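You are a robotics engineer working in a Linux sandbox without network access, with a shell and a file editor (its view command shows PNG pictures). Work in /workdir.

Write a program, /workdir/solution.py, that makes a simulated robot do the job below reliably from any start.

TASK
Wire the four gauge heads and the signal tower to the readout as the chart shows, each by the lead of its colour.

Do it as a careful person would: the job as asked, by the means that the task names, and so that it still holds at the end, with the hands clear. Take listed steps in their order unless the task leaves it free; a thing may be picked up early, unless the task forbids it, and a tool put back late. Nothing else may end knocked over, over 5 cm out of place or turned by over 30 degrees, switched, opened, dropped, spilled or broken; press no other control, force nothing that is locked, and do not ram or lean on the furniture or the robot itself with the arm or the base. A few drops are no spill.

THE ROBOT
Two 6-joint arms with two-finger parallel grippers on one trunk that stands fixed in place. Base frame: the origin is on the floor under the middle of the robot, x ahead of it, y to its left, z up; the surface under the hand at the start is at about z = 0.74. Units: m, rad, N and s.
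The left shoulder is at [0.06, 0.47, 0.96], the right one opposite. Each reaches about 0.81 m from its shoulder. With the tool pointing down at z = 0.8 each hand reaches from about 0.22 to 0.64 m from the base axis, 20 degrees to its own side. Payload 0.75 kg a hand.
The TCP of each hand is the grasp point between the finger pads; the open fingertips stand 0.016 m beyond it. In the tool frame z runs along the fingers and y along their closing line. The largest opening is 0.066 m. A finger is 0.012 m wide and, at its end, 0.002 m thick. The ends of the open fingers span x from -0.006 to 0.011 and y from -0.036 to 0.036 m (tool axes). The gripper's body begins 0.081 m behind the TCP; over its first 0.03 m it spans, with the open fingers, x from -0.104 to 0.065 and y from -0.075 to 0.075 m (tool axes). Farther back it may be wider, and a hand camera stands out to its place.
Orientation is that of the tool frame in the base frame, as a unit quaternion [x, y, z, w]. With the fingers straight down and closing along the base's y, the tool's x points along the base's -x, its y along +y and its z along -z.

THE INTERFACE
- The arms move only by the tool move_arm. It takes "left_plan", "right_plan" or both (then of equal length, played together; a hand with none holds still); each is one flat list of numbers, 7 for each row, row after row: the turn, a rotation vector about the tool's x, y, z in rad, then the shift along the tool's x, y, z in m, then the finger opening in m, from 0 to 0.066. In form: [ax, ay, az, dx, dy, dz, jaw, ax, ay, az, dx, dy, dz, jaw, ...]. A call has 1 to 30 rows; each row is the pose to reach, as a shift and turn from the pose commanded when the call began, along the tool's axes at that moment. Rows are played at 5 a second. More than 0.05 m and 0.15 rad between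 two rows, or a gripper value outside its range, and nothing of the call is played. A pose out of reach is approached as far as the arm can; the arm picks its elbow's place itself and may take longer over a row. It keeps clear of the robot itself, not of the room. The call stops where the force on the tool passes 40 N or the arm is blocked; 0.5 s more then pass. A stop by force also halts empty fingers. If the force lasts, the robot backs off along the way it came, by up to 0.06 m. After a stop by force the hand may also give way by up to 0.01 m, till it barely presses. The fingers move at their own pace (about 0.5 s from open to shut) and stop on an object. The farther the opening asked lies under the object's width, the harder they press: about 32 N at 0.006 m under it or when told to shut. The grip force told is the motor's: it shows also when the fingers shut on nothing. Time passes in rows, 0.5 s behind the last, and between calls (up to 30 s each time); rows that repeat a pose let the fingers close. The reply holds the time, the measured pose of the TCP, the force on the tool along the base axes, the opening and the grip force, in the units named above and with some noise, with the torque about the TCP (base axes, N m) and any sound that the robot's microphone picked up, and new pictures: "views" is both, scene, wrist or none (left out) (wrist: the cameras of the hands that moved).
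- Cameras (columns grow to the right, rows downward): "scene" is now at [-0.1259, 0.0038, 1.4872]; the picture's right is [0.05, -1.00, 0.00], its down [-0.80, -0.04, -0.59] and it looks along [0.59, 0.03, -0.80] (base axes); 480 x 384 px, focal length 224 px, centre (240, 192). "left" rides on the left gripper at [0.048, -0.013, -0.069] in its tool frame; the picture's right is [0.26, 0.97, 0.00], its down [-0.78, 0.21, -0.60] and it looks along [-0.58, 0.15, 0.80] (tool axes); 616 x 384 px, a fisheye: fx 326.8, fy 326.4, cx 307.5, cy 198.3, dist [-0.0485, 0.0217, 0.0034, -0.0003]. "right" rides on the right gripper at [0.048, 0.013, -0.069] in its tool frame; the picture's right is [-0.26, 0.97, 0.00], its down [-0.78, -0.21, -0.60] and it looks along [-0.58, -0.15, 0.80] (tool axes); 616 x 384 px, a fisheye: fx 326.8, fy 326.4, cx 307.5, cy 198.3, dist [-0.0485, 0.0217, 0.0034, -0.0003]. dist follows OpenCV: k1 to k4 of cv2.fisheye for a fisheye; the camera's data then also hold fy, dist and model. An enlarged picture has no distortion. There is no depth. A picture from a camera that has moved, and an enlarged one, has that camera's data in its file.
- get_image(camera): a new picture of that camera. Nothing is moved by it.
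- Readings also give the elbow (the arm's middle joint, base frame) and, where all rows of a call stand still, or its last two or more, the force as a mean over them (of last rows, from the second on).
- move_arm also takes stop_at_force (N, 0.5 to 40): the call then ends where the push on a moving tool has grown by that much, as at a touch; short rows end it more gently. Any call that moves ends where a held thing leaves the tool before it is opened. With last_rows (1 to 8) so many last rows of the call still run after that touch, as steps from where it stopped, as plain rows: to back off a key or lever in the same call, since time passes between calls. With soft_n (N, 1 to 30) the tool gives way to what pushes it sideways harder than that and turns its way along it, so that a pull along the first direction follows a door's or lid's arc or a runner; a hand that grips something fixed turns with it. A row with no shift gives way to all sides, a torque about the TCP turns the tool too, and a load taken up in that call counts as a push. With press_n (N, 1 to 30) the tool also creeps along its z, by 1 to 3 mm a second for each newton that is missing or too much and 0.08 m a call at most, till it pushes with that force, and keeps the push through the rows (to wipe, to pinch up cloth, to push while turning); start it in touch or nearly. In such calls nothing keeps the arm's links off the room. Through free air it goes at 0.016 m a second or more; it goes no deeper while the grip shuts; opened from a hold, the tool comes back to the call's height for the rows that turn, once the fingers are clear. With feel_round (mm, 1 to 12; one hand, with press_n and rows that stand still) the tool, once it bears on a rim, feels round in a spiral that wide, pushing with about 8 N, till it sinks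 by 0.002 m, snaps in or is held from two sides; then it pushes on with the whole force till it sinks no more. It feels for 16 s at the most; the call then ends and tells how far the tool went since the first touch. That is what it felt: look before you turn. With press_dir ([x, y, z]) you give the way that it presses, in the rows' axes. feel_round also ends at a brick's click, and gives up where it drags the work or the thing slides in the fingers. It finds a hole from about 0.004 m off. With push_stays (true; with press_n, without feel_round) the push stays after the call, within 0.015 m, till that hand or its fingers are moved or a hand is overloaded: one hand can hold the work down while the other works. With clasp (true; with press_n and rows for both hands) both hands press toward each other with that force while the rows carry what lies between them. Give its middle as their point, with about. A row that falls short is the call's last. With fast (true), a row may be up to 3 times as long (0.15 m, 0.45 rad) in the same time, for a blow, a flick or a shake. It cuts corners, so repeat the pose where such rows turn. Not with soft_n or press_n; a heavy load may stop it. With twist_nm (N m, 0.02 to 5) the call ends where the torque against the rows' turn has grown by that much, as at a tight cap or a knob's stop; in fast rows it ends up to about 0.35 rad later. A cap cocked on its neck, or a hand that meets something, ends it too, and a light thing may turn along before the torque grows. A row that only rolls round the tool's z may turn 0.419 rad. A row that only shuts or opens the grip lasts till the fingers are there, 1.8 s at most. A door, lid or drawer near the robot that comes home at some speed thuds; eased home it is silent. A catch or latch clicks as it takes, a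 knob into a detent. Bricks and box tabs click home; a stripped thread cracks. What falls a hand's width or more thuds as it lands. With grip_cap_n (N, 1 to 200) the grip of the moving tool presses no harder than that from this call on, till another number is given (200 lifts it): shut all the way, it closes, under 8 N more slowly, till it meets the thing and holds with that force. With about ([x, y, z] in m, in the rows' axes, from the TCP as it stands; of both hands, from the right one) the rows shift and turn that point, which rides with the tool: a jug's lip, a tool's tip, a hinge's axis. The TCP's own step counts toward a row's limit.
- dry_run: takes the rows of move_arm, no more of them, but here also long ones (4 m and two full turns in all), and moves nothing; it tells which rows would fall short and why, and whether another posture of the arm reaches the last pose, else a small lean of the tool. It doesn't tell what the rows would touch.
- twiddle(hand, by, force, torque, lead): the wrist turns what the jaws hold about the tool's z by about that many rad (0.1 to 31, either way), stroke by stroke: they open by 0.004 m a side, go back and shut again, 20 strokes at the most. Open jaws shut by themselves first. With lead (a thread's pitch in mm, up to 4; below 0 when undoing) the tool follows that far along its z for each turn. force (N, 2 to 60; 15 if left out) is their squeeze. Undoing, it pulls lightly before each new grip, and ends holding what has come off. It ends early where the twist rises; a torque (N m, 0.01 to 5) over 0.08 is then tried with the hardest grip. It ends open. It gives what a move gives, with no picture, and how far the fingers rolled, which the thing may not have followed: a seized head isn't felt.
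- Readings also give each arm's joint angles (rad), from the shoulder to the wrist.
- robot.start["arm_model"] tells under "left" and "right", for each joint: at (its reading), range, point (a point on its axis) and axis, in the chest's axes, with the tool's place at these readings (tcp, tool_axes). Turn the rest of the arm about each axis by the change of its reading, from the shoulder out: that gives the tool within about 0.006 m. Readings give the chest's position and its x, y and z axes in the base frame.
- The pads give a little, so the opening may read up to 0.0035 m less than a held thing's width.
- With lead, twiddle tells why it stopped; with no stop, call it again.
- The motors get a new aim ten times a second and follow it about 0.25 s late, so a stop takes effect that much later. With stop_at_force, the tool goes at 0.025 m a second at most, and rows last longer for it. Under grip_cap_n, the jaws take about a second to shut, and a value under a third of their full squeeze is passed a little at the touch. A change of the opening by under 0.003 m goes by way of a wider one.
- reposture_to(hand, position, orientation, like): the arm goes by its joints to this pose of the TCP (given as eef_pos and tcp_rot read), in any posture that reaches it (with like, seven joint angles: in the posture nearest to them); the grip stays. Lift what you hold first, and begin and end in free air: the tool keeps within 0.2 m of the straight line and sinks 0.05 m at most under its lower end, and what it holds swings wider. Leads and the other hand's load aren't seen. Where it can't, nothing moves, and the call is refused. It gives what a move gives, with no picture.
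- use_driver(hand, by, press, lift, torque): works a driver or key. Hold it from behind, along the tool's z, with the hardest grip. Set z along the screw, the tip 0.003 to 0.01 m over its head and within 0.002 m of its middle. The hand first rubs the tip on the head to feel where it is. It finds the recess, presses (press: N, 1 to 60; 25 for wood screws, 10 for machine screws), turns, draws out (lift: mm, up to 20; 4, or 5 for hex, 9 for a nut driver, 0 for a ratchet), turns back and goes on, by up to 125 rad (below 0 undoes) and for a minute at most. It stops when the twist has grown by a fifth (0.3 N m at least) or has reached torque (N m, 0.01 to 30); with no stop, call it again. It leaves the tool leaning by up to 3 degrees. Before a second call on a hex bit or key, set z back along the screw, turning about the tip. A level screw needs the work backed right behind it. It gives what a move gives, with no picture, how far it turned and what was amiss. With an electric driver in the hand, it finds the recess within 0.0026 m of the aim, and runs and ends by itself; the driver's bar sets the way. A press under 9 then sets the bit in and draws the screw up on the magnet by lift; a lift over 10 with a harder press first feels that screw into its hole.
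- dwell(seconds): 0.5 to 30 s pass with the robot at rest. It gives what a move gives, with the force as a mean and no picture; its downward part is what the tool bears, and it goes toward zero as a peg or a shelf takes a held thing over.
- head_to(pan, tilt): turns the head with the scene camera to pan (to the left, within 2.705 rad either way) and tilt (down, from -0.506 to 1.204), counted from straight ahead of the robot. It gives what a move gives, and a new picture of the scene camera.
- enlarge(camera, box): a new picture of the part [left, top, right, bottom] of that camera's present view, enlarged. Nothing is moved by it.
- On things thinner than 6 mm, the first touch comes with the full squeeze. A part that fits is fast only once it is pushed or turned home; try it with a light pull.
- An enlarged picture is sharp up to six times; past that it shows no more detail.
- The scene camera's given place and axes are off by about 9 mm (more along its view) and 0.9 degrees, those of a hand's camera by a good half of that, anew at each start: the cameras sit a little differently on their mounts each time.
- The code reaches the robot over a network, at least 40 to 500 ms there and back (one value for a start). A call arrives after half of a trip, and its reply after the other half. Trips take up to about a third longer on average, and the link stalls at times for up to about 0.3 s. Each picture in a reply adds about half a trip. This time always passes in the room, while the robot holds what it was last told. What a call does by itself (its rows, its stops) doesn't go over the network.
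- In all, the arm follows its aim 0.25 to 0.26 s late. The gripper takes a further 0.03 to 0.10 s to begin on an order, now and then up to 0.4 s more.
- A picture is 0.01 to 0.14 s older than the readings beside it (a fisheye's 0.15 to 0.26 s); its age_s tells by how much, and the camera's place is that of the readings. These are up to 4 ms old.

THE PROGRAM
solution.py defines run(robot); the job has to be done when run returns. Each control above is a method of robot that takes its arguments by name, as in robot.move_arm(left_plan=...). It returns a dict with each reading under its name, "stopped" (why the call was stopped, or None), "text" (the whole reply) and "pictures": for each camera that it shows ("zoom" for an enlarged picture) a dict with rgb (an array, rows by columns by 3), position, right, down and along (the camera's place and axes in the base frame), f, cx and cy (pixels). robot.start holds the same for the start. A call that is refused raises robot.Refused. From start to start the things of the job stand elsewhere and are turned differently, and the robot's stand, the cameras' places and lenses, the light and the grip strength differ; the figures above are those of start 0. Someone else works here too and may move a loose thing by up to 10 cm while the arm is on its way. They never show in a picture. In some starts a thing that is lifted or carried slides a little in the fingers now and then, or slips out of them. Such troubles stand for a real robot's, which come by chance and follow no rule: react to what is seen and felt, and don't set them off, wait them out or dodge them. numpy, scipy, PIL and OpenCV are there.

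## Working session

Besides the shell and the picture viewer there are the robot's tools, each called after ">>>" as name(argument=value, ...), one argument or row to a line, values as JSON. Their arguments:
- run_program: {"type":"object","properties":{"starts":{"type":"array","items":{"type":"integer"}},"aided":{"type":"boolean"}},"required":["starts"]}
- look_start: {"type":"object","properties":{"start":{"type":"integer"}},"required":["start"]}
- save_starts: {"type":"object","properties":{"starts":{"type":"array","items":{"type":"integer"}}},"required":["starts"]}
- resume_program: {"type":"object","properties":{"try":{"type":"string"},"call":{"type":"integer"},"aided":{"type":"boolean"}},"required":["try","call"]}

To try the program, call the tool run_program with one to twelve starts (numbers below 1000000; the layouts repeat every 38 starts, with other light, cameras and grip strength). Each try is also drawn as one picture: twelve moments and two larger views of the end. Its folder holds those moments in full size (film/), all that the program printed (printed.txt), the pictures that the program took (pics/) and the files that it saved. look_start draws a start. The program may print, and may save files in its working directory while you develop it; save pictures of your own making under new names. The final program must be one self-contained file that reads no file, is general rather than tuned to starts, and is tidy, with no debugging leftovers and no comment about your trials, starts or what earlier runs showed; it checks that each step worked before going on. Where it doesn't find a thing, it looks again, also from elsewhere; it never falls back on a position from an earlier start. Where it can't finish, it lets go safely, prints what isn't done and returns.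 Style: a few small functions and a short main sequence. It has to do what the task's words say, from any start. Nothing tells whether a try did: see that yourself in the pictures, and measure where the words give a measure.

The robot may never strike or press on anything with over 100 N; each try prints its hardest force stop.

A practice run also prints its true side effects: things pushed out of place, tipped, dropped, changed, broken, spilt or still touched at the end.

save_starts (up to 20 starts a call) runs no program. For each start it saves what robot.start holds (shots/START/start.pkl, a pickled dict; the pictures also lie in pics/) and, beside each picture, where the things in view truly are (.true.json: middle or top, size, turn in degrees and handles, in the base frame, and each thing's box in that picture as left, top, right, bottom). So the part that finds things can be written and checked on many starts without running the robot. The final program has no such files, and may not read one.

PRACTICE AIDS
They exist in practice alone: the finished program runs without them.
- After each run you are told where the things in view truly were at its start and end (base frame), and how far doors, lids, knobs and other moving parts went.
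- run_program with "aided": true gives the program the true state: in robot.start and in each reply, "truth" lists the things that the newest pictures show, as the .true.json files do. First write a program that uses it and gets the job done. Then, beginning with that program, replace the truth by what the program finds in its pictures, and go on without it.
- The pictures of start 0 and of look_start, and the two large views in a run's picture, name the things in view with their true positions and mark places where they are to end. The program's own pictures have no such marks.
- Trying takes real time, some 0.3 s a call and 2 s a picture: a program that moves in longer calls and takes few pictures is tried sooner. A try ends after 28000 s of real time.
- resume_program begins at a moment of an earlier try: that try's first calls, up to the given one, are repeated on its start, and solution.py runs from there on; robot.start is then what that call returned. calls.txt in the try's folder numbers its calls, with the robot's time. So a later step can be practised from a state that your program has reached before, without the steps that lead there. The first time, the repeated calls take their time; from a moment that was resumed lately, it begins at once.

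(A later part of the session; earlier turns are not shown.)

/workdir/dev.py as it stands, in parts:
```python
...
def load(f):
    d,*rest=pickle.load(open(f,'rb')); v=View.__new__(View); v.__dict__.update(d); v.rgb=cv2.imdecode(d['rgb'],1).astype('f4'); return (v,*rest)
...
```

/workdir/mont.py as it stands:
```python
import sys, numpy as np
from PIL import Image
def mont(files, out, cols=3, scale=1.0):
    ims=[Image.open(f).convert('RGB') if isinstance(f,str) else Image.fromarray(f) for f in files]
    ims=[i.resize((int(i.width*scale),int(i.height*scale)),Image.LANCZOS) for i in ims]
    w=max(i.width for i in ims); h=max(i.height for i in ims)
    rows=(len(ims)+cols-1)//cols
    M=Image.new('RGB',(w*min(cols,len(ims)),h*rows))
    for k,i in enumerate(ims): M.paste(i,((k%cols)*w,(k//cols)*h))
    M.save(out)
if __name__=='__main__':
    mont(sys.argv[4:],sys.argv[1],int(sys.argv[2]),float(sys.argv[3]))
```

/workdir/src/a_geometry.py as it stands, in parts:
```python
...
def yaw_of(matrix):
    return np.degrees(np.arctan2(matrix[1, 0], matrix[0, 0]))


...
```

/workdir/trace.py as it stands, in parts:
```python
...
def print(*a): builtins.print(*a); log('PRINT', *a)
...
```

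>>> run_program(
  starts=[6,7,8,9,10,11,12,13,14,15,16],
)

```text
start 6: the program ran to its end; ended at 98 s after 63 calls; force stops 0; side effects: none; picture: runs/018_start6/film.png
truly, at the start (base frame, m): blue lead middle [0.335, 0.042, 0.748]; blue plug middle [0.274, 0.162, 0.747], turned -163.0 degrees; blue plug middle [0.315, 0.175, 0.747], turned 22.0 degrees; yellow lead middle [0.47, 0.373, 0.743]; yellow plug middle [0.381, 0.27, 0.747], turned -27.0 degrees; yellow plug middle [0.418, 0.247, 0.747], turned 145.0 degrees; green lead middle [0.38, -0.321, 0.744]; green plug middle [0.299, -0.213, 0.748], turned -125.0 degrees; green plug middle [0.336, -0.191, 0.748], turned -122.0 degrees; red lead middle [0.311, -0.087, 0.743]; red plug middle [0.373, 0.034, 0.747], turned 138.0 degrees; red plug middle [0.409, 0.007, 0.747], turned 117.0 degrees; black lead middle [0.347, -0.3, 0.744]; black plug middle [0.412, -0.181, 0.747], turned -36.0 degrees; black plug middle [0.446, -0.207, 0.747], turned -39.0 degrees; gauge readout middle [0.531, 0.004, 0.8], turned -94.0 degrees
truly, at the end (base frame, m): blue lead middle [0.335, 0.042, 0.748]; blue plug middle [0.274, 0.162, 0.747], turned -163.0 degrees; blue plug middle [0.315, 0.175, 0.747], turned 22.0 degrees; yellow lead middle [0.47, 0.373, 0.743]; yellow plug middle [0.381, 0.27, 0.747], turned -27.0 degrees; yellow plug middle [0.418, 0.247, 0.747], turned 145.0 degrees; green lead middle [0.38, -0.321, 0.744]; green plug middle [0.299, -0.213, 0.748], turned -125.0 degrees; green plug middle [0.336, -0.191, 0.748], turned -122.0 degrees; red lead middle [0.311, -0.087, 0.743]; red plug middle [0.373, 0.034, 0.747], turned 138.0 degrees; red plug middle [0.409,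 0.007, 0.747], turned 117.0 degrees; black lead middle [0.347, -0.3, 0.744]; black plug middle [0.412, -0.181, 0.747], turned -36.0 degrees; black plug middle [0.446, -0.207, 0.747], turned -39.0 degrees; signal tower middle [0.55, -0.418, 0.814], turned -107.0 degrees

start 7: the program ran to its end; ended at 84 s after 63 calls; force stops 0; side effects: none; picture: runs/018_start7/film.png
truly, at the start (base frame, m): blue lead middle [0.253, 0.011, 0.742]; blue plug middle [0.28, 0.145, 0.747], turned -21.0 degrees; blue plug middle [0.321, 0.129, 0.747], turned -21.0 degrees; yellow lead middle [0.306, 0.333, 0.743]; yellow plug middle [0.335, 0.199, 0.747], turned 26.0 degrees; yellow plug middle [0.376, 0.215, 0.747], turned -161.0 degrees; green lead middle [0.294, -0.314, 0.744]; green plug middle [0.276, -0.177, 0.747], turned 5.0 degrees; green plug middle [0.316, -0.182, 0.747], turned -3.0 degrees; red lead middle [0.397, -0.051, 0.743]; red plug middle [0.37, 0.082, 0.747], turned 176.0 degrees; red plug middle [0.414, 0.084, 0.747], turned 175.0 degrees; black lead middle [0.346, -0.328, 0.744]; black plug middle [0.378, -0.195, 0.747], turned 159.0 degrees; black plug middle [0.418, -0.212, 0.747], turned 157.0 degrees; gauge readout middle [0.537, -0.002, 0.8], turned -96.0 degrees
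truly, at the end (base frame, m): blue lead middle [0.253, 0.011, 0.742]; blue plug middle [0.28, 0.145, 0.747], turned -21.0 degrees; blue plug middle [0.321, 0.129, 0.747], turned -21.0 degrees; yellow lead middle [0.306, 0.333, 0.743]; yellow plug middle [0.335, 0.199, 0.747], turned 26.0 degrees; yellow plug middle [0.376, 0.215, 0.747], turned -161.0 degrees; green lead middle [0.294, -0.314, 0.744]; green plug middle [0.276, -0.177, 0.747], turned 5.0 degrees; green plug middle [0.316, -0.182, 0.747], turned -3.0 degrees; red lead middle [0.397, -0.051, 0.743]; red plug middle [0.37, 0.082, 0.747], turned 176.0 degrees; red plug middle [0.414, 0.084, 0.747], turned 175.0 degrees; black lead middle [0.346, -0.328, 0.744]; black plug middle [0.378, -0.195, 0.747], turned 159.0 degrees; black plug middle [0.418, -0.212, 0.747], turned 157.0 degrees; signal tower middle [0.575, -0.414, 0.814], turned -125.0 degrees

start 8: the program ran to its end; ended at 65 s after 61 calls; force stops 0; side effects: none; picture: runs/018_start8/film.png
truly, at the start (base frame, m): blue lead middle [0.272, -0.139, 0.743]; blue plug middle [0.272, -0.003, 0.747], turned 166.0 degrees; blue plug middle [0.315, -0.01, 0.747], turned 2.0 degrees; yellow lead middle [0.35, 0.224, 0.743]; yellow plug middle [0.404, 0.099, 0.747], turned 38.0 degrees; yellow plug middle [0.441, 0.122, 0.747], turned -150.0 degrees; green lead middle [0.328, -0.4, 0.743]; green plug middle [0.309, -0.266, 0.747], turned 179.0 degrees; green plug middle [0.351, -0.266, 0.747], turned 6.0 degrees; red lead middle [0.423, -0.123, 0.743]; red plug middle [0.43, 0.013, 0.747], turned 162.0 degrees; red plug middle [0.473, 0.004, 0.747], turned 161.0 degrees; black lead middle [0.401, -0.449, 0.743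]; black plug middle [0.388, -0.313, 0.747], turned 138.0 degrees; black plug middle [0.433, -0.317, 0.747], turned 2.0 degrees; bore head middle [0.545, 0.126, 0.797], turned -64.0 degrees
truly, at the end (base frame, m): blue lead middle [0.272, -0.139, 0.743]; blue plug middle [0.272, -0.003, 0.747], turned 166.0 degrees; blue plug middle [0.315, -0.01, 0.747], turned 2.0 degrees; yellow lead middle [0.35, 0.224, 0.743]; yellow plug middle [0.404, 0.099, 0.747], turned 38.0 degrees; yellow plug middle [0.441, 0.122, 0.747], turned -150.0 degrees; green lead middle [0.328, -0.4, 0.743]; green plug middle [0.309, -0.266, 0.747], turned 179.0 degrees; green plug middle [0.351, -0.266, 0.747], turned 6.0 degrees; red lead middle [0.423, -0.123, 0.743]; red plug middle [0.43, 0.013, 0.747], turned 162.0 degrees; red plug middle [0.473, 0.004, 0.747], turned 161.0 degrees; black lead middle [0.401, -0.449, 0.743]; black plug middle [0.388, -0.313, 0.747], turned 138.0 degrees; black plug middle [0.433, -0.317, 0.747], turned 2.0 degrees; flatness head middle [0.5, -0.403, 0.81], turned -89.0 degrees

start 9: the program ran to its end; ended at 84 s after 61 calls; force stops 0; side effects: none; picture: runs/018_start9/film.png
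truly, at the start (base frame, m): blue lead middle [0.34, 0.073, 0.743]; blue plug middle [0.333, 0.209, 0.747], turned 169.0 degrees; blue plug middle [0.377, 0.204, 0.747], turned 5.0 degrees; yellow lead middle [0.467, 0.463, 0.743]; yellow plug middle [0.439, 0.334, 0.747], turned -10.0 degrees; yellow plug middle [0.481, 0.325, 0.747], turned 166.0 degrees; green lead middle [0.376, -0.218, 0.743]; green plug middle [0.346, -0.085, 0.747], turned 179.0 degrees; green plug middle [0.389, -0.082, 0.747], turned 9.0 degrees; red lead middle [0.45, 0.003, 0.743]; red plug middle [0.441, 0.14, 0.747], turned 154.0 degrees; red plug middle [0.481, 0.122, 0.747], turned 119.0 degrees; black lead middle [0.501, -0.247, 0.743]; black plug middle [0.436, -0.127, 0.747], turned -167.0 degrees; black plug middle [0.477, -0.113, 0.747], turned 25.0 degrees; runout head middle [0.574, -0.095, 0.787], turned -100.0 degrees
truly, at the end (base frame, m): blue lead middle [0.34, 0.073, 0.743]; blue plug middle [0.333, 0.209, 0.747], turned 169.0 degrees; blue plug middle [0.377, 0.204, 0.747], turned 5.0 degrees; yellow lead middle [0.467, 0.463, 0.743]; yellow plug middle [0.439, 0.334, 0.747], turned -10.0 degrees; yellow plug middle [0.481, 0.325, 0.747], turned 166.0 degrees; green lead middle [0.376, -0.218, 0.743]; green plug middle [0.346, -0.085, 0.747], turned 179.0 degrees; green plug middle [0.389, -0.082, 0.747], turned 9.0 degrees; red lead middle [0.45, 0.003, 0.743]; red plug middle [0.441, 0.14, 0.747], turned 154.0 degrees; red plug middle [0.481, 0.122, 0.747], turned 119.0 degrees; black lead middle [0.501, -0.247, 0.743]; black plug middle [0.436, -0.127, 0.747], turned -167.0 degrees; black plug middle [0.477, -0.113, 0.747], turned 25.0 degrees; thickness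 head middle [0.575, 0.469, 0.815], turned -65.0 degrees

start 10: the program ran to its end; ended at 95 s after 66 calls; force stops 0; side effects: none; picture: runs/018_start10/film.png
truly, at the start (base frame, m): blue lead middle [0.344, 0.013, 0.743]; blue plug middle [0.288, 0.138, 0.747], turned 160.0 degrees; blue plug middle [0.331, 0.147, 0.747], turned 16.0 degrees; yellow lead middle [0.347, 0.36, 0.743]; yellow plug middle [0.379, 0.227, 0.747], turned 27.0 degrees; yellow plug middle [0.419, 0.244, 0.747], turned -160.0 degrees; green lead middle [0.356, -0.321, 0.743]; green plug middle [0.308, -0.194, 0.747], turned -173.0 degrees; green plug middle [0.351, -0.185, 0.747], turned 25.0 degrees; red lead middle [0.427, -0.024, 0.744]; red plug middle [0.428, 0.108, 0.747], turned 169.0 degrees; red plug middle [0.476, 0.107, 0.747], turned 165.0 degrees; black lead middle [0.44, -0.318, 0.743]; black plug middle [0.438, -0.182, 0.747], turned 151.0 degrees; black plug middle [0.481, -0.189, 0.747], turned -3.0 degrees; bore head middle [0.568, 0.228, 0.797], turned -103.0 degrees
truly, at the end (base frame, m): blue lead middle [0.344, 0.013, 0.743]; blue plug middle [0.288, 0.138, 0.747], turned 160.0 degrees; blue plug middle [0.331, 0.147, 0.747], turned 16.0 degrees; yellow lead middle [0.347, 0.36, 0.743]; yellow plug middle [0.379, 0.227, 0.747], turned 27.0 degrees; yellow plug middle [0.419, 0.244, 0.747], turned -160.0 degrees; green lead middle [0.356, -0.321, 0.743]; green plug middle [0.308, -0.194, 0.747], turned -173.0 degrees; green plug middle [0.351, -0.185, 0.747], turned 25.0 degrees; red lead middle [0.427, -0.024, 0.744]; red plug middle [0.428, 0.108, 0.747], turned 169.0 degrees; red plug middle [0.476, 0.107, 0.747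], turned 165.0 degrees; black lead middle [0.44, -0.318, 0.743]; black plug middle [0.438, -0.182, 0.747], turned 151.0 degrees; black plug middle [0.481, -0.189, 0.747], turned -3.0 degrees; thickness head middle [0.52, 0.367, 0.815], turned -75.0 degrees

start 11: the program ran to its end; ended at 75 s after 64 calls; force stops 0; side effects: none; picture: runs/018_start11/film.png
truly, at the start (base frame, m): blue lead middle [0.411, 0.091, 0.743]; blue plug middle [0.345, 0.21, 0.747], turned -165.0 degrees; blue plug middle [0.386, 0.225, 0.747], turned 31.0 degrees; yellow lead middle [0.51, 0.511, 0.743]; yellow plug middle [0.455, 0.386, 0.747], turned -9.0 degrees; yellow plug middle [0.497, 0.375, 0.747], turned 163.0 degrees; green lead middle [0.44, -0.261, 0.744]; green plug middle [0.369, -0.157, 0.747], turned 23.0 degrees; green plug middle [0.399, -0.123, 0.747], turned 20.0 degrees; red lead middle [0.51, 0.138, 0.743]; red plug middle [0.473, 0.269, 0.747], turned -179.0 degrees; red plug middle [0.516, 0.274, 0.747], turned 180.0 degrees; black lead middle [0.475, -0.249, 0.745]; black plug middle [0.456, -0.115, 0.747], turned 173.0 degrees; black plug middle [0.504, -0.114, 0.747], turned 178.0 degrees; gauge readout middle [0.623, 0.113, 0.8], turned -95.0 degrees
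truly, at the end (base frame, m): blue lead middle [0.411, 0.091, 0.743]; blue plug middle [0.345, 0.21, 0.747], turned -165.0 degrees; blue plug middle [0.386, 0.225, 0.747], turned 31.0 degrees; yellow lead middle [0.51, 0.511, 0.743]; yellow plug middle [0.455, 0.386, 0.747], turned -9.0 degrees; yellow plug middle [0.497, 0.375, 0.747], turned 163.0 degrees; green lead middle [0.44, -0.261, 0.744]; green plug middle [0.369, -0.157, 0.747], turned 23.0 degrees; green plug middle [0.399, -0.123, 0.747], turned 20.0 degrees; red lead middle [0.51, 0.138, 0.743]; red plug middle [0.473, 0.269, 0.747], turned -179.0 degrees; red plug middle [0.516, 0.274, 0.747], turned 180.0 degrees; black lead middle [0.475, -0.249, 0.745]; black plug middle [0.456, -0.115, 0.747], turned 173.0 degrees; black plug middle [0.504, -0.114, 0.747], turned 178.0 degrees

start 12: the program ran to its end; ended at 91 s after 58 calls; force stops 0; side effects: none; picture: runs/018_start12/film.png
truly, at the start (base frame, m): blue lead middle [0.341, -0.093, 0.743]; blue plug middle [0.268, 0.022, 0.747], turned -162.0 degrees; blue plug middle [0.309, 0.039, 0.747], turned 34.0 degrees; yellow lead middle [0.404, 0.329, 0.743]; yellow plug middle [0.337, 0.21, 0.747], turned -16.0 degrees; yellow plug middle [0.377, 0.195, 0.747], turned 157.0 degrees; green lead middle [0.32, -0.339, 0.743]; green plug middle [0.305, -0.204, 0.747], turned 173.0 degrees; green plug middle [0.348, -0.206, 0.747], turned 2.0 degrees; red lead middle [0.431, -0.082, 0.743]; red plug middle [0.378, 0.043, 0.747], turned -173.0 degrees; red plug middle [0.421, 0.053, 0.747], turned -174.0 degrees; black lead middle [0.455, -0.373, 0.743]; black plug middle [0.422, -0.248, 0.747], turned -164.0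 degrees; black plug middle [0.463, -0.234, 0.747], turned 20.0 degrees; bore head middle [0.537, 0.208, 0.797], turned -94.0 degrees
truly, at the end (base frame, m): blue lead middle [0.341, -0.093, 0.743]; blue plug middle [0.268, 0.022, 0.747], turned -162.0 degrees; blue plug middle [0.309, 0.039, 0.747], turned 34.0 degrees; yellow lead middle [0.404, 0.329, 0.743]; yellow plug middle [0.337, 0.21, 0.747], turned -16.0 degrees; yellow plug middle [0.377, 0.195, 0.747], turned 157.0 degrees; green lead middle [0.32, -0.339, 0.743]; green plug middle [0.305, -0.204, 0.747], turned 173.0 degrees; green plug middle [0.348, -0.206, 0.747], turned 2.0 degrees; red lead middle [0.431, -0.082, 0.743]; red plug middle [0.378, 0.043, 0.747], turned -173.0 degrees; red plug middle [0.421, 0.053, 0.747], turned -174.0 degrees; black lead middle [0.455, -0.373, 0.743]; black plug middle [0.422, -0.248, 0.747], turned -164.0 degrees; black plug middle [0.463, -0.234, 0.747], turned 20.0 degrees; signal tower middle [0.56, -0.4, 0.814], turned -90.0 degrees

start 13: the program ran to its end; ended at 73 s after 56 calls; force stops 0; side effects: none; picture: runs/018_start13/film.png
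truly, at the start (base frame, m): blue lead middle [0.268, -0.095, 0.743]; blue plug middle [0.284, 0.04, 0.747], turned 37.0 degrees; blue plug middle [0.326, 0.027, 0.747], turned -7.0 degrees; yellow lead middle [0.498, 0.29, 0.743]; yellow plug middle [0.442, 0.165, 0.747], turned -10.0 degrees; yellow plug middle [0.484, 0.154, 0.747], turned 162.0 degrees; green lead middle [0.378, -0.438, 0.743]; green plug middle [0.286, -0.338, 0.747], turned -152.0 degrees; green plug middle [0.322, -0.314, 0.747], turned 39.0 degrees; red lead middle [0.473, -0.198, 0.744]; red plug middle [0.409, -0.078, 0.747], turned 20.0 degrees; red plug middle [0.451, -0.063, 0.747], turned 19.0 degrees; black lead middle [0.485, -0.299, 0.744]; black plug middle [0.466, -0.164, 0.748], turned -165.0 degrees; black plug middle [0.51, -0.165, 0.747], turned 4.0 degrees; runout head middle [0.581, -0.287, 0.787], turned -86.0 degrees
truly, at the end (base frame, m): blue lead middle [0.268, -0.095, 0.743]; blue plug middle [0.284, 0.04, 0.747], turned 37.0 degrees; blue plug middle [0.326, 0.027, 0.747], turned -7.0 degrees; yellow lead middle [0.498, 0.29, 0.743]; yellow plug middle [0.442, 0.165, 0.747], turned -10.0 degrees; yellow plug middle [0.484, 0.154, 0.747], turned 162.0 degrees; green lead middle [0.378, -0.438, 0.743]; green plug middle [0.286, -0.338, 0.747], turned -152.0 degrees; green plug middle [0.322, -0.314, 0.747], turned 39.0 degrees; red lead middle [0.473, -0.198, 0.744]; red plug middle [0.409, -0.078, 0.747], turned 20.0 degrees; red plug middle [0.451, -0.063, 0.747], turned 19.0 degrees; black lead middle [0.485, -0.299, 0.744]; black plug middle [0.51, -0.165, 0.747], turned 4.0 degrees; signal tower middle [0.586, -0.504, 0.814], turned -102.0 degrees; finger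 cot jar middle [0.315, 0.785, 0.769], turned -90.0 degrees

start 14: the program ran to its end; ended at 76 s after 64 calls; force stops 0; side effects: none; picture: runs/018_start14/film.png
truly, at the start (base frame, m): blue lead middle [0.295, -0.018, 0.743]; blue plug middle [0.305, 0.118, 0.747], turned 162.0 degrees; blue plug middle [0.348, 0.108, 0.747], turned -2.0 degrees; yellow lead middle [0.396, 0.246, 0.743]; yellow plug middle [0.391, 0.11, 0.747], turned 12.0 degrees; yellow plug middle [0.434, 0.115, 0.747], turned -176.0 degrees; green lead middle [0.345, -0.387, 0.743]; green plug middle [0.276, -0.27, 0.747], turned -164.0 degrees; green plug middle [0.316, -0.254, 0.747], turned 27.0 degrees; red lead middle [0.408, -0.168, 0.743]; red plug middle [0.408, -0.039, 0.747], turned 147.0 degrees; red plug middle [0.446, -0.061, 0.747], turned 84.0 degrees; black lead middle [0.478, -0.37, 0.77]; black plug middle [0.444, -0.252, 0.748], turned -168.0 degrees; black plug middle [0.485, -0.24, 0.747], turned 18.0 degrees; flatness head middle [0.512, -0.4, 0.81], turned -93.0 degrees
truly, at the end (base frame, m): blue lead middle [0.295, -0.018, 0.743]; blue plug middle [0.305, 0.118, 0.747], turned 162.0 degrees; blue plug middle [0.348, 0.108, 0.747], turned -2.0 degrees; yellow lead middle [0.396, 0.246, 0.743]; yellow plug middle [0.391, 0.11, 0.747], turned 12.0 degrees; yellow plug middle [0.434, 0.115, 0.747], turned -176.0 degrees; green lead middle [0.345, -0.387, 0.743]; green plug middle [0.276, -0.27, 0.747], turned -164.0 degrees; green plug middle [0.316, -0.254, 0.747], turned 27.0 degrees; red lead middle [0.408, -0.168, 0.743]; red plug middle [0.408, -0.039, 0.747], turned 147.0 degrees; red plug middle [0.446, -0.061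, 0.747], turned 84.0 degrees; black lead middle [0.478, -0.37, 0.77]; black plug middle [0.444, -0.252, 0.748], turned -168.0 degrees; black plug middle [0.485, -0.24, 0.747], turned 18.0 degrees; flatness head middle [0.512, -0.4, 0.81], turned -93.0 degrees

start 15: the program ran to its end; ended at 70 s after 64 calls; force stops 0; side effects: none; picture: runs/018_start15/film.png
truly, at the start (base frame, m): blue lead middle [0.33, 0.028, 0.743]; blue plug middle [0.281, 0.155, 0.747], turned -177.0 degrees; blue plug middle [0.324, 0.164, 0.747], turned 37.0 degrees; yellow lead middle [0.374, 0.355, 0.743]; yellow plug middle [0.367, 0.219, 0.747], turned 11.0 degrees; yellow plug middle [0.41, 0.224, 0.747], turned -177.0 degrees; green lead middle [0.291, -0.335, 0.743]; green plug middle [0.263, -0.201, 0.747], turned 177.0 degrees; green plug middle [0.307, -0.2, 0.747], turned 8.0 degrees; red lead middle [0.416, -0.055, 0.761]; red plug middle [0.436, 0.062, 0.747], turned -33.0 degrees; red plug middle [0.474, 0.036, 0.747], turned 146.0 degrees; black lead middle [0.428, -0.17, 0.744]; black plug middle [0.42, -0.034, 0.748], turned -158.0 degrees; black plug middle [0.463, -0.038, 0.747], turned 4.0 degrees; bore head middle [0.508, 0.234, 0.797], turned -83.0 degrees
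truly, at the end (base frame, m): blue lead middle [0.33, 0.028, 0.743]; blue plug middle [0.281, 0.155, 0.747], turned -177.0 degrees; blue plug middle [0.324, 0.164, 0.747], turned 37.0 degrees; yellow lead middle [0.374, 0.355, 0.743]; yellow plug middle [0.367, 0.219, 0.747], turned 11.0 degrees; yellow plug middle [0.41, 0.224, 0.747], turned -177.0 degrees; green lead middle [0.291, -0.335, 0.743]; green plug middle [0.263, -0.201, 0.747], turned 177.0 degrees; green plug middle [0.307, -0.2, 0.747], turned 8.0 degrees; red lead middle [0.416, -0.055, 0.761]; red plug middle [0.436, 0.062, 0.747], turned -33.0 degrees; red plug middle [0.474, 0.036, 0.747], turned 146.0 degrees; black lead middle [0.428, -0.17, 0.744]; black plug middle [0.42, -0.034, 0.748], turned -158.0 degrees; black plug middle [0.463, -0.038, 0.747], turned 4.0 degrees; flatness head middle [0.552, -0.299, 0.81], turned -89.0 degrees

start 16: the program ran to its end; ended at 76 s after 66 calls; force stops 0; side effects: none; picture: runs/018_start16/film.png
truly, at the start (base frame, m): blue lead middle [0.276, 0.064, 0.743]; blue plug middle [0.242, 0.196, 0.747], turned 178.0 degrees; blue plug middle [0.286, 0.2, 0.747], turned 9.0 degrees; yellow lead middle [0.43, 0.336, 0.743]; yellow plug middle [0.339, 0.234, 0.747], turned -27.0 degrees; yellow plug middle [0.376, 0.211, 0.747], turned 145.0 degrees; green lead middle [0.245, -0.301, 0.743]; green plug middle [0.259, -0.165, 0.747], turned 158.0 degrees; green plug middle [0.301, -0.177, 0.747], turned -7.0 degrees; red lead middle [0.355, -0.064, 0.745]; red plug middle [0.375, 0.069, 0.747], turned -11.0 degrees; red plug middle [0.411, 0.054, 0.748], turned 161.0 degrees; black lead middle [0.358, -0.314, 0.743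]; black plug middle [0.376, -0.18, 0.747], turned 158.0 degrees; black plug middle [0.418, -0.192, 0.747], turned -11.0 degrees; flatness head middle [0.463, -0.307, 0.81], turned -83.0 degrees
truly, at the end (base frame, m): blue lead middle [0.276, 0.064, 0.743]; blue plug middle [0.242, 0.196, 0.747], turned 178.0 degrees; blue plug middle [0.286, 0.2, 0.747], turned 9.0 degrees; yellow lead middle [0.43, 0.336, 0.743]; yellow plug middle [0.339, 0.234, 0.747], turned -27.0 degrees; yellow plug middle [0.376, 0.211, 0.747], turned 145.0 degrees; green lead middle [0.245, -0.301, 0.743]; green plug middle [0.259, -0.165, 0.747], turned 158.0 degrees; green plug middle [0.301, -0.177, 0.747], turned -7.0 degrees; red lead middle [0.355, -0.064, 0.745]; red plug middle [0.375, 0.069, 0.747], turned -11.0 degrees; red plug middle [0.411, 0.054, 0.748], turned 161.0 degrees; black lead middle [0.358, -0.314, 0.743]; black plug middle [0.376, -0.18, 0.747], turned 158.0 degrees; black plug middle [0.418, -0.192, 0.747], turned -11.0 degrees; flatness head middle [0.463, -0.307, 0.81], turned -83.0 degrees
```

```bash
cd /workdir; for s in 6 7 8 9 10 11 12 13 14 15 16; do d=runs/018_start$s; echo $s $(grep CHART $d/out.txt | tr -cd ',' | wc -c) $(grep SOCKETS $d/out.txt | grep -oE "'[a-z]*', (True|False)" | sed -E "s/'(...)[a-z]*', (.).*/\1\2/; s/F$//") $(grep SURVEY $d/out.txt | cut -d' ' -f3,6,7) $(grep adjust $d/out.txt | tail -1 | grep -oE ':[0-9.]+' | tr -d : | sort -n | tail -2) $(grep adjust $d/out.txt | tail -1 | tr -cd : | wc -c); done; python3 - <<'EOF'
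import cv2,numpy as np,glob
ims=[]
for s in (8,11,13,14,15,12):
    i=cv2.imread(glob.glob('runs/018_start%d/v*_station.jpg'%s)[0]); i=i[-760:-40,260:-140]; i=cv2.resize(i,(760,360),interpolation=cv2.INTER_AREA)
    cv2.putText(i,str(s),(5,350),0,0.6,(255,255,255),2); ims.append(i)
cv2.imwrite('tmp/m.png',np.vstack([np.hstack(ims[k:k+2]) for k in range(0,len(ims),2)]))
EOF
```

```text
6 4 v002_survey.jpg plugs 10 0.24 0.30 17
7 4 v002_survey.jpg plugs 10 0.17 0.22 16
8 4 v002_survey.jpg plugs 10 0.26 0.43 15
9 4 v002_survey.jpg plugs 10 0.22 0.22 15
10 4 v003_survey.jpg plugs 10 0.14 0.15 16
11 4 v003_survey.jpg plugs 10 0.19 0.21 16
12 4 v002_survey.jpg plugs 10 0.27 0.28 16
13 4 v002_survey.jpg plugs 10 0.25 0.34 15
14 4 v003_survey.jpg plugs 10 0.24 0.26 14
15 4 v003_survey.jpg plugs 10 0.24 0.36 14
16 4 v003_survey.jpg plugs 10 0.34 0.44 16
```

View /workdir/tmp/m.png

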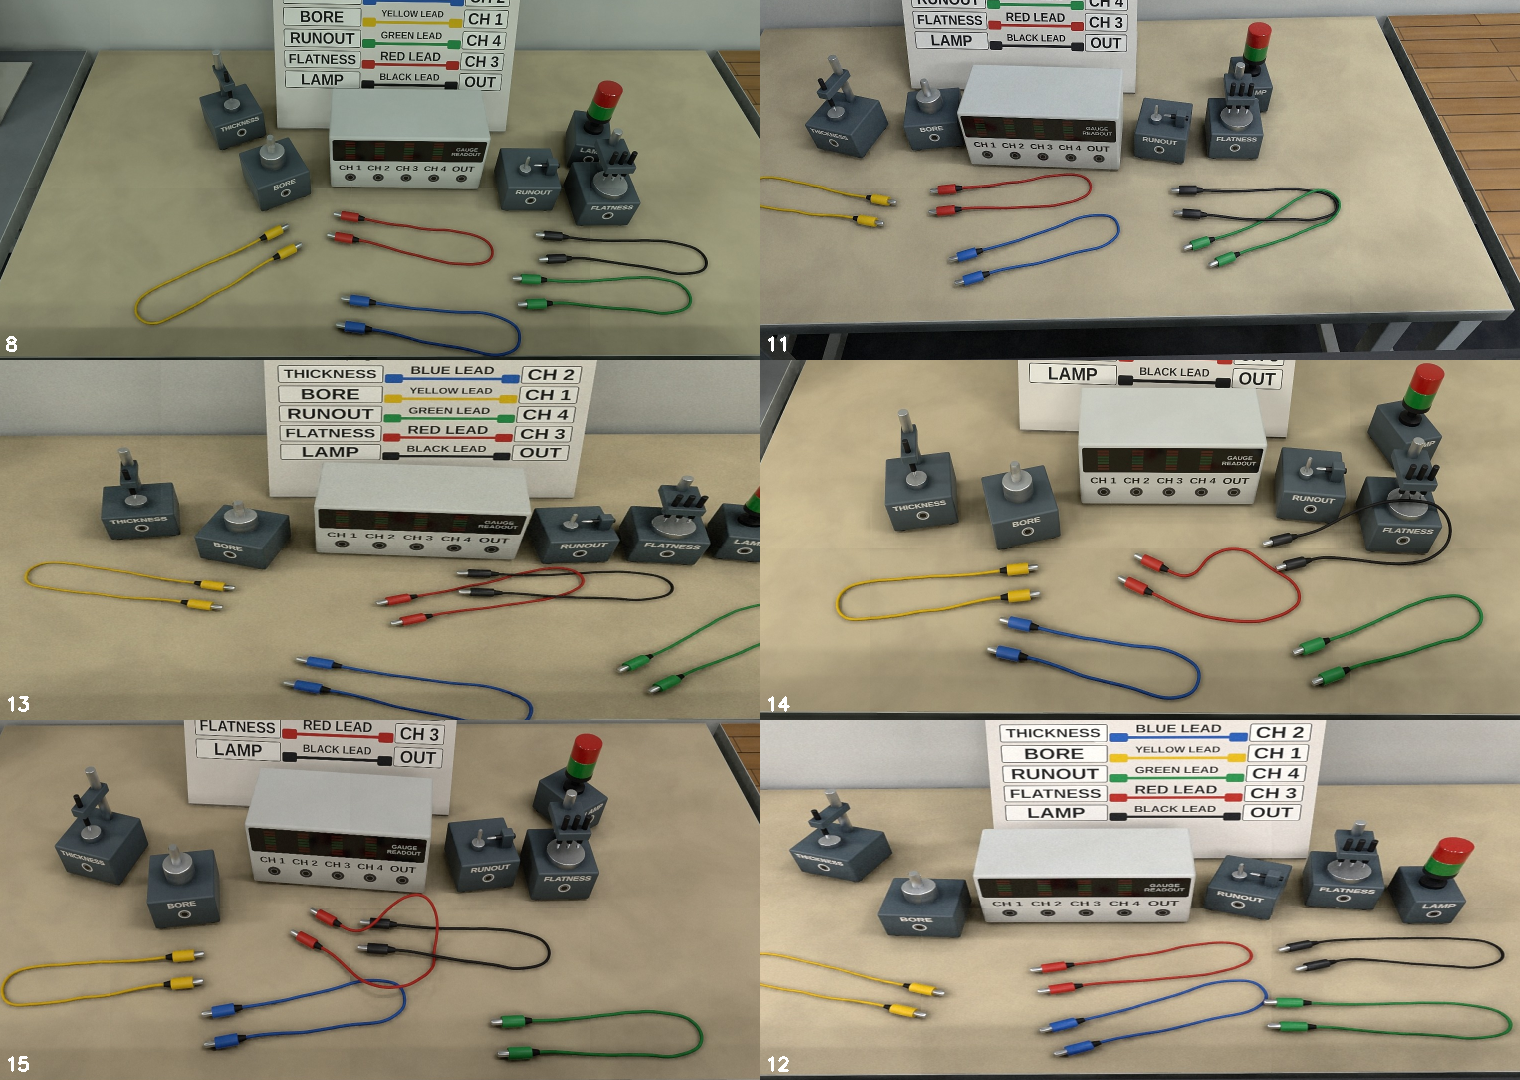

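```bash
cd /workdir && cat > socks.py <<'EOF'
from dev import *
for d in sys.argv[1:]:
    v,st=load(glob.glob(d+'/v*_station.pkl')[0]); S=sorted(st['sockets'],key=lambda s:-s[0][1,3])
    print(d.split('start')[1],' '.join((s[-2][:3] or '???')+('*' if s[3] else '') for s in S),'|',' '.join('%d,%d,%d'%(*s[0][:2,3]*1e3,yaw_of(s[0])) for s in S if s[1]==2 or s[-2]=='red'))
EOF
python3 socks.py runs/015_start{1,2,3,4,5} runs/018_start{6,7,8,9,10,11,12,13,14,15,16}
```

```text
1 blu yel yel blu red gre bla gre red bla* | 600,399,29 548,264,5 549,57,4 509,-133,2 509,-253,4 543,-354,-12
2 blu yel yel blu red gre bla gre red bla* | 425,480,20 509,315,21 474,107,9 429,-92,-4 592,-194,5 548,-300,-9
3 blu yel yel blu red gre bla gre bla* red | 548,426,10 495,271,-3 541,67,-6 479,-132,-4 644,-247,37 509,-251,0
4 blu yel yel blu red gre bla gre red bla* | 515,420,7 557,259,19 485,58,3 499,-130,-14 639,-222,4 540,-355,-17
5 blu yel yel blu red gre bla gre red bla* | 468,341,13 490,227,-11 481,12,3 530,-188,6 502,-304,4 509,-393,0
6 blu yel yel blu red gre bla gre red bla* | 537,360,9 487,220,6 466,4,-4 512,-189,-5 496,-302,-9 497,-408,-18
7 blu yel yel blu red gre bla gre red bla* | 575,348,20 514,227,-8 483,2,-5 520,-196,0 532,-299,-5 543,-389,-35
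8 bla blu yel yel blu red gre bla gre red | 776,743,62 644,204,26 504,115,26 540,-80,0 494,-279,0 464,-395,1
9 blu yel yel blu red gre bla gre red bla* | 532,452,25 515,332,4 541,108,-3 531,-85,-10 567,-202,-1 580,-299,-19
10 blu yel yel blu red gre bla gre red bla* | 477,360,15 525,243,-12 537,13,10 549,-177,-4 490,-293,-8 635,-330,-13
11 blu yel yel blu red gre bla gre red bla* | 607,471,-17 616,303,6 567,117,-4 578,-73,-11 578,-197,-2 691,-244,1
12 blu yel yel blu red gre bla gre red bla* | 637,355,-20 487,212,-3 519,16,0 536,-167,-20 550,-297,-6 512,-397,0
13 blu yel yel blu red gre bla gre red bla* | 606,250,8 538,133,-17 553,-95,-5 534,-293,4 531,-399,-6 537,-496,-11
14 blu yel yel blu red gre bla gre red bla* | 503,251,10 474,105,15 548,-87,0 516,-282,-7 461,-397,-2 625,-460,14
15 blu yel yel blu red gre bla gre red bla* | 555,378,-18 466,225,7 535,16,-6 528,-197,8 508,-302,1 646,-369,33
16 blu yel yel blu red gre bla gre red bla* | 602,325,21 493,218,0 467,-3,2 495,-207,4 418,-317,6 528,-377,-4
```

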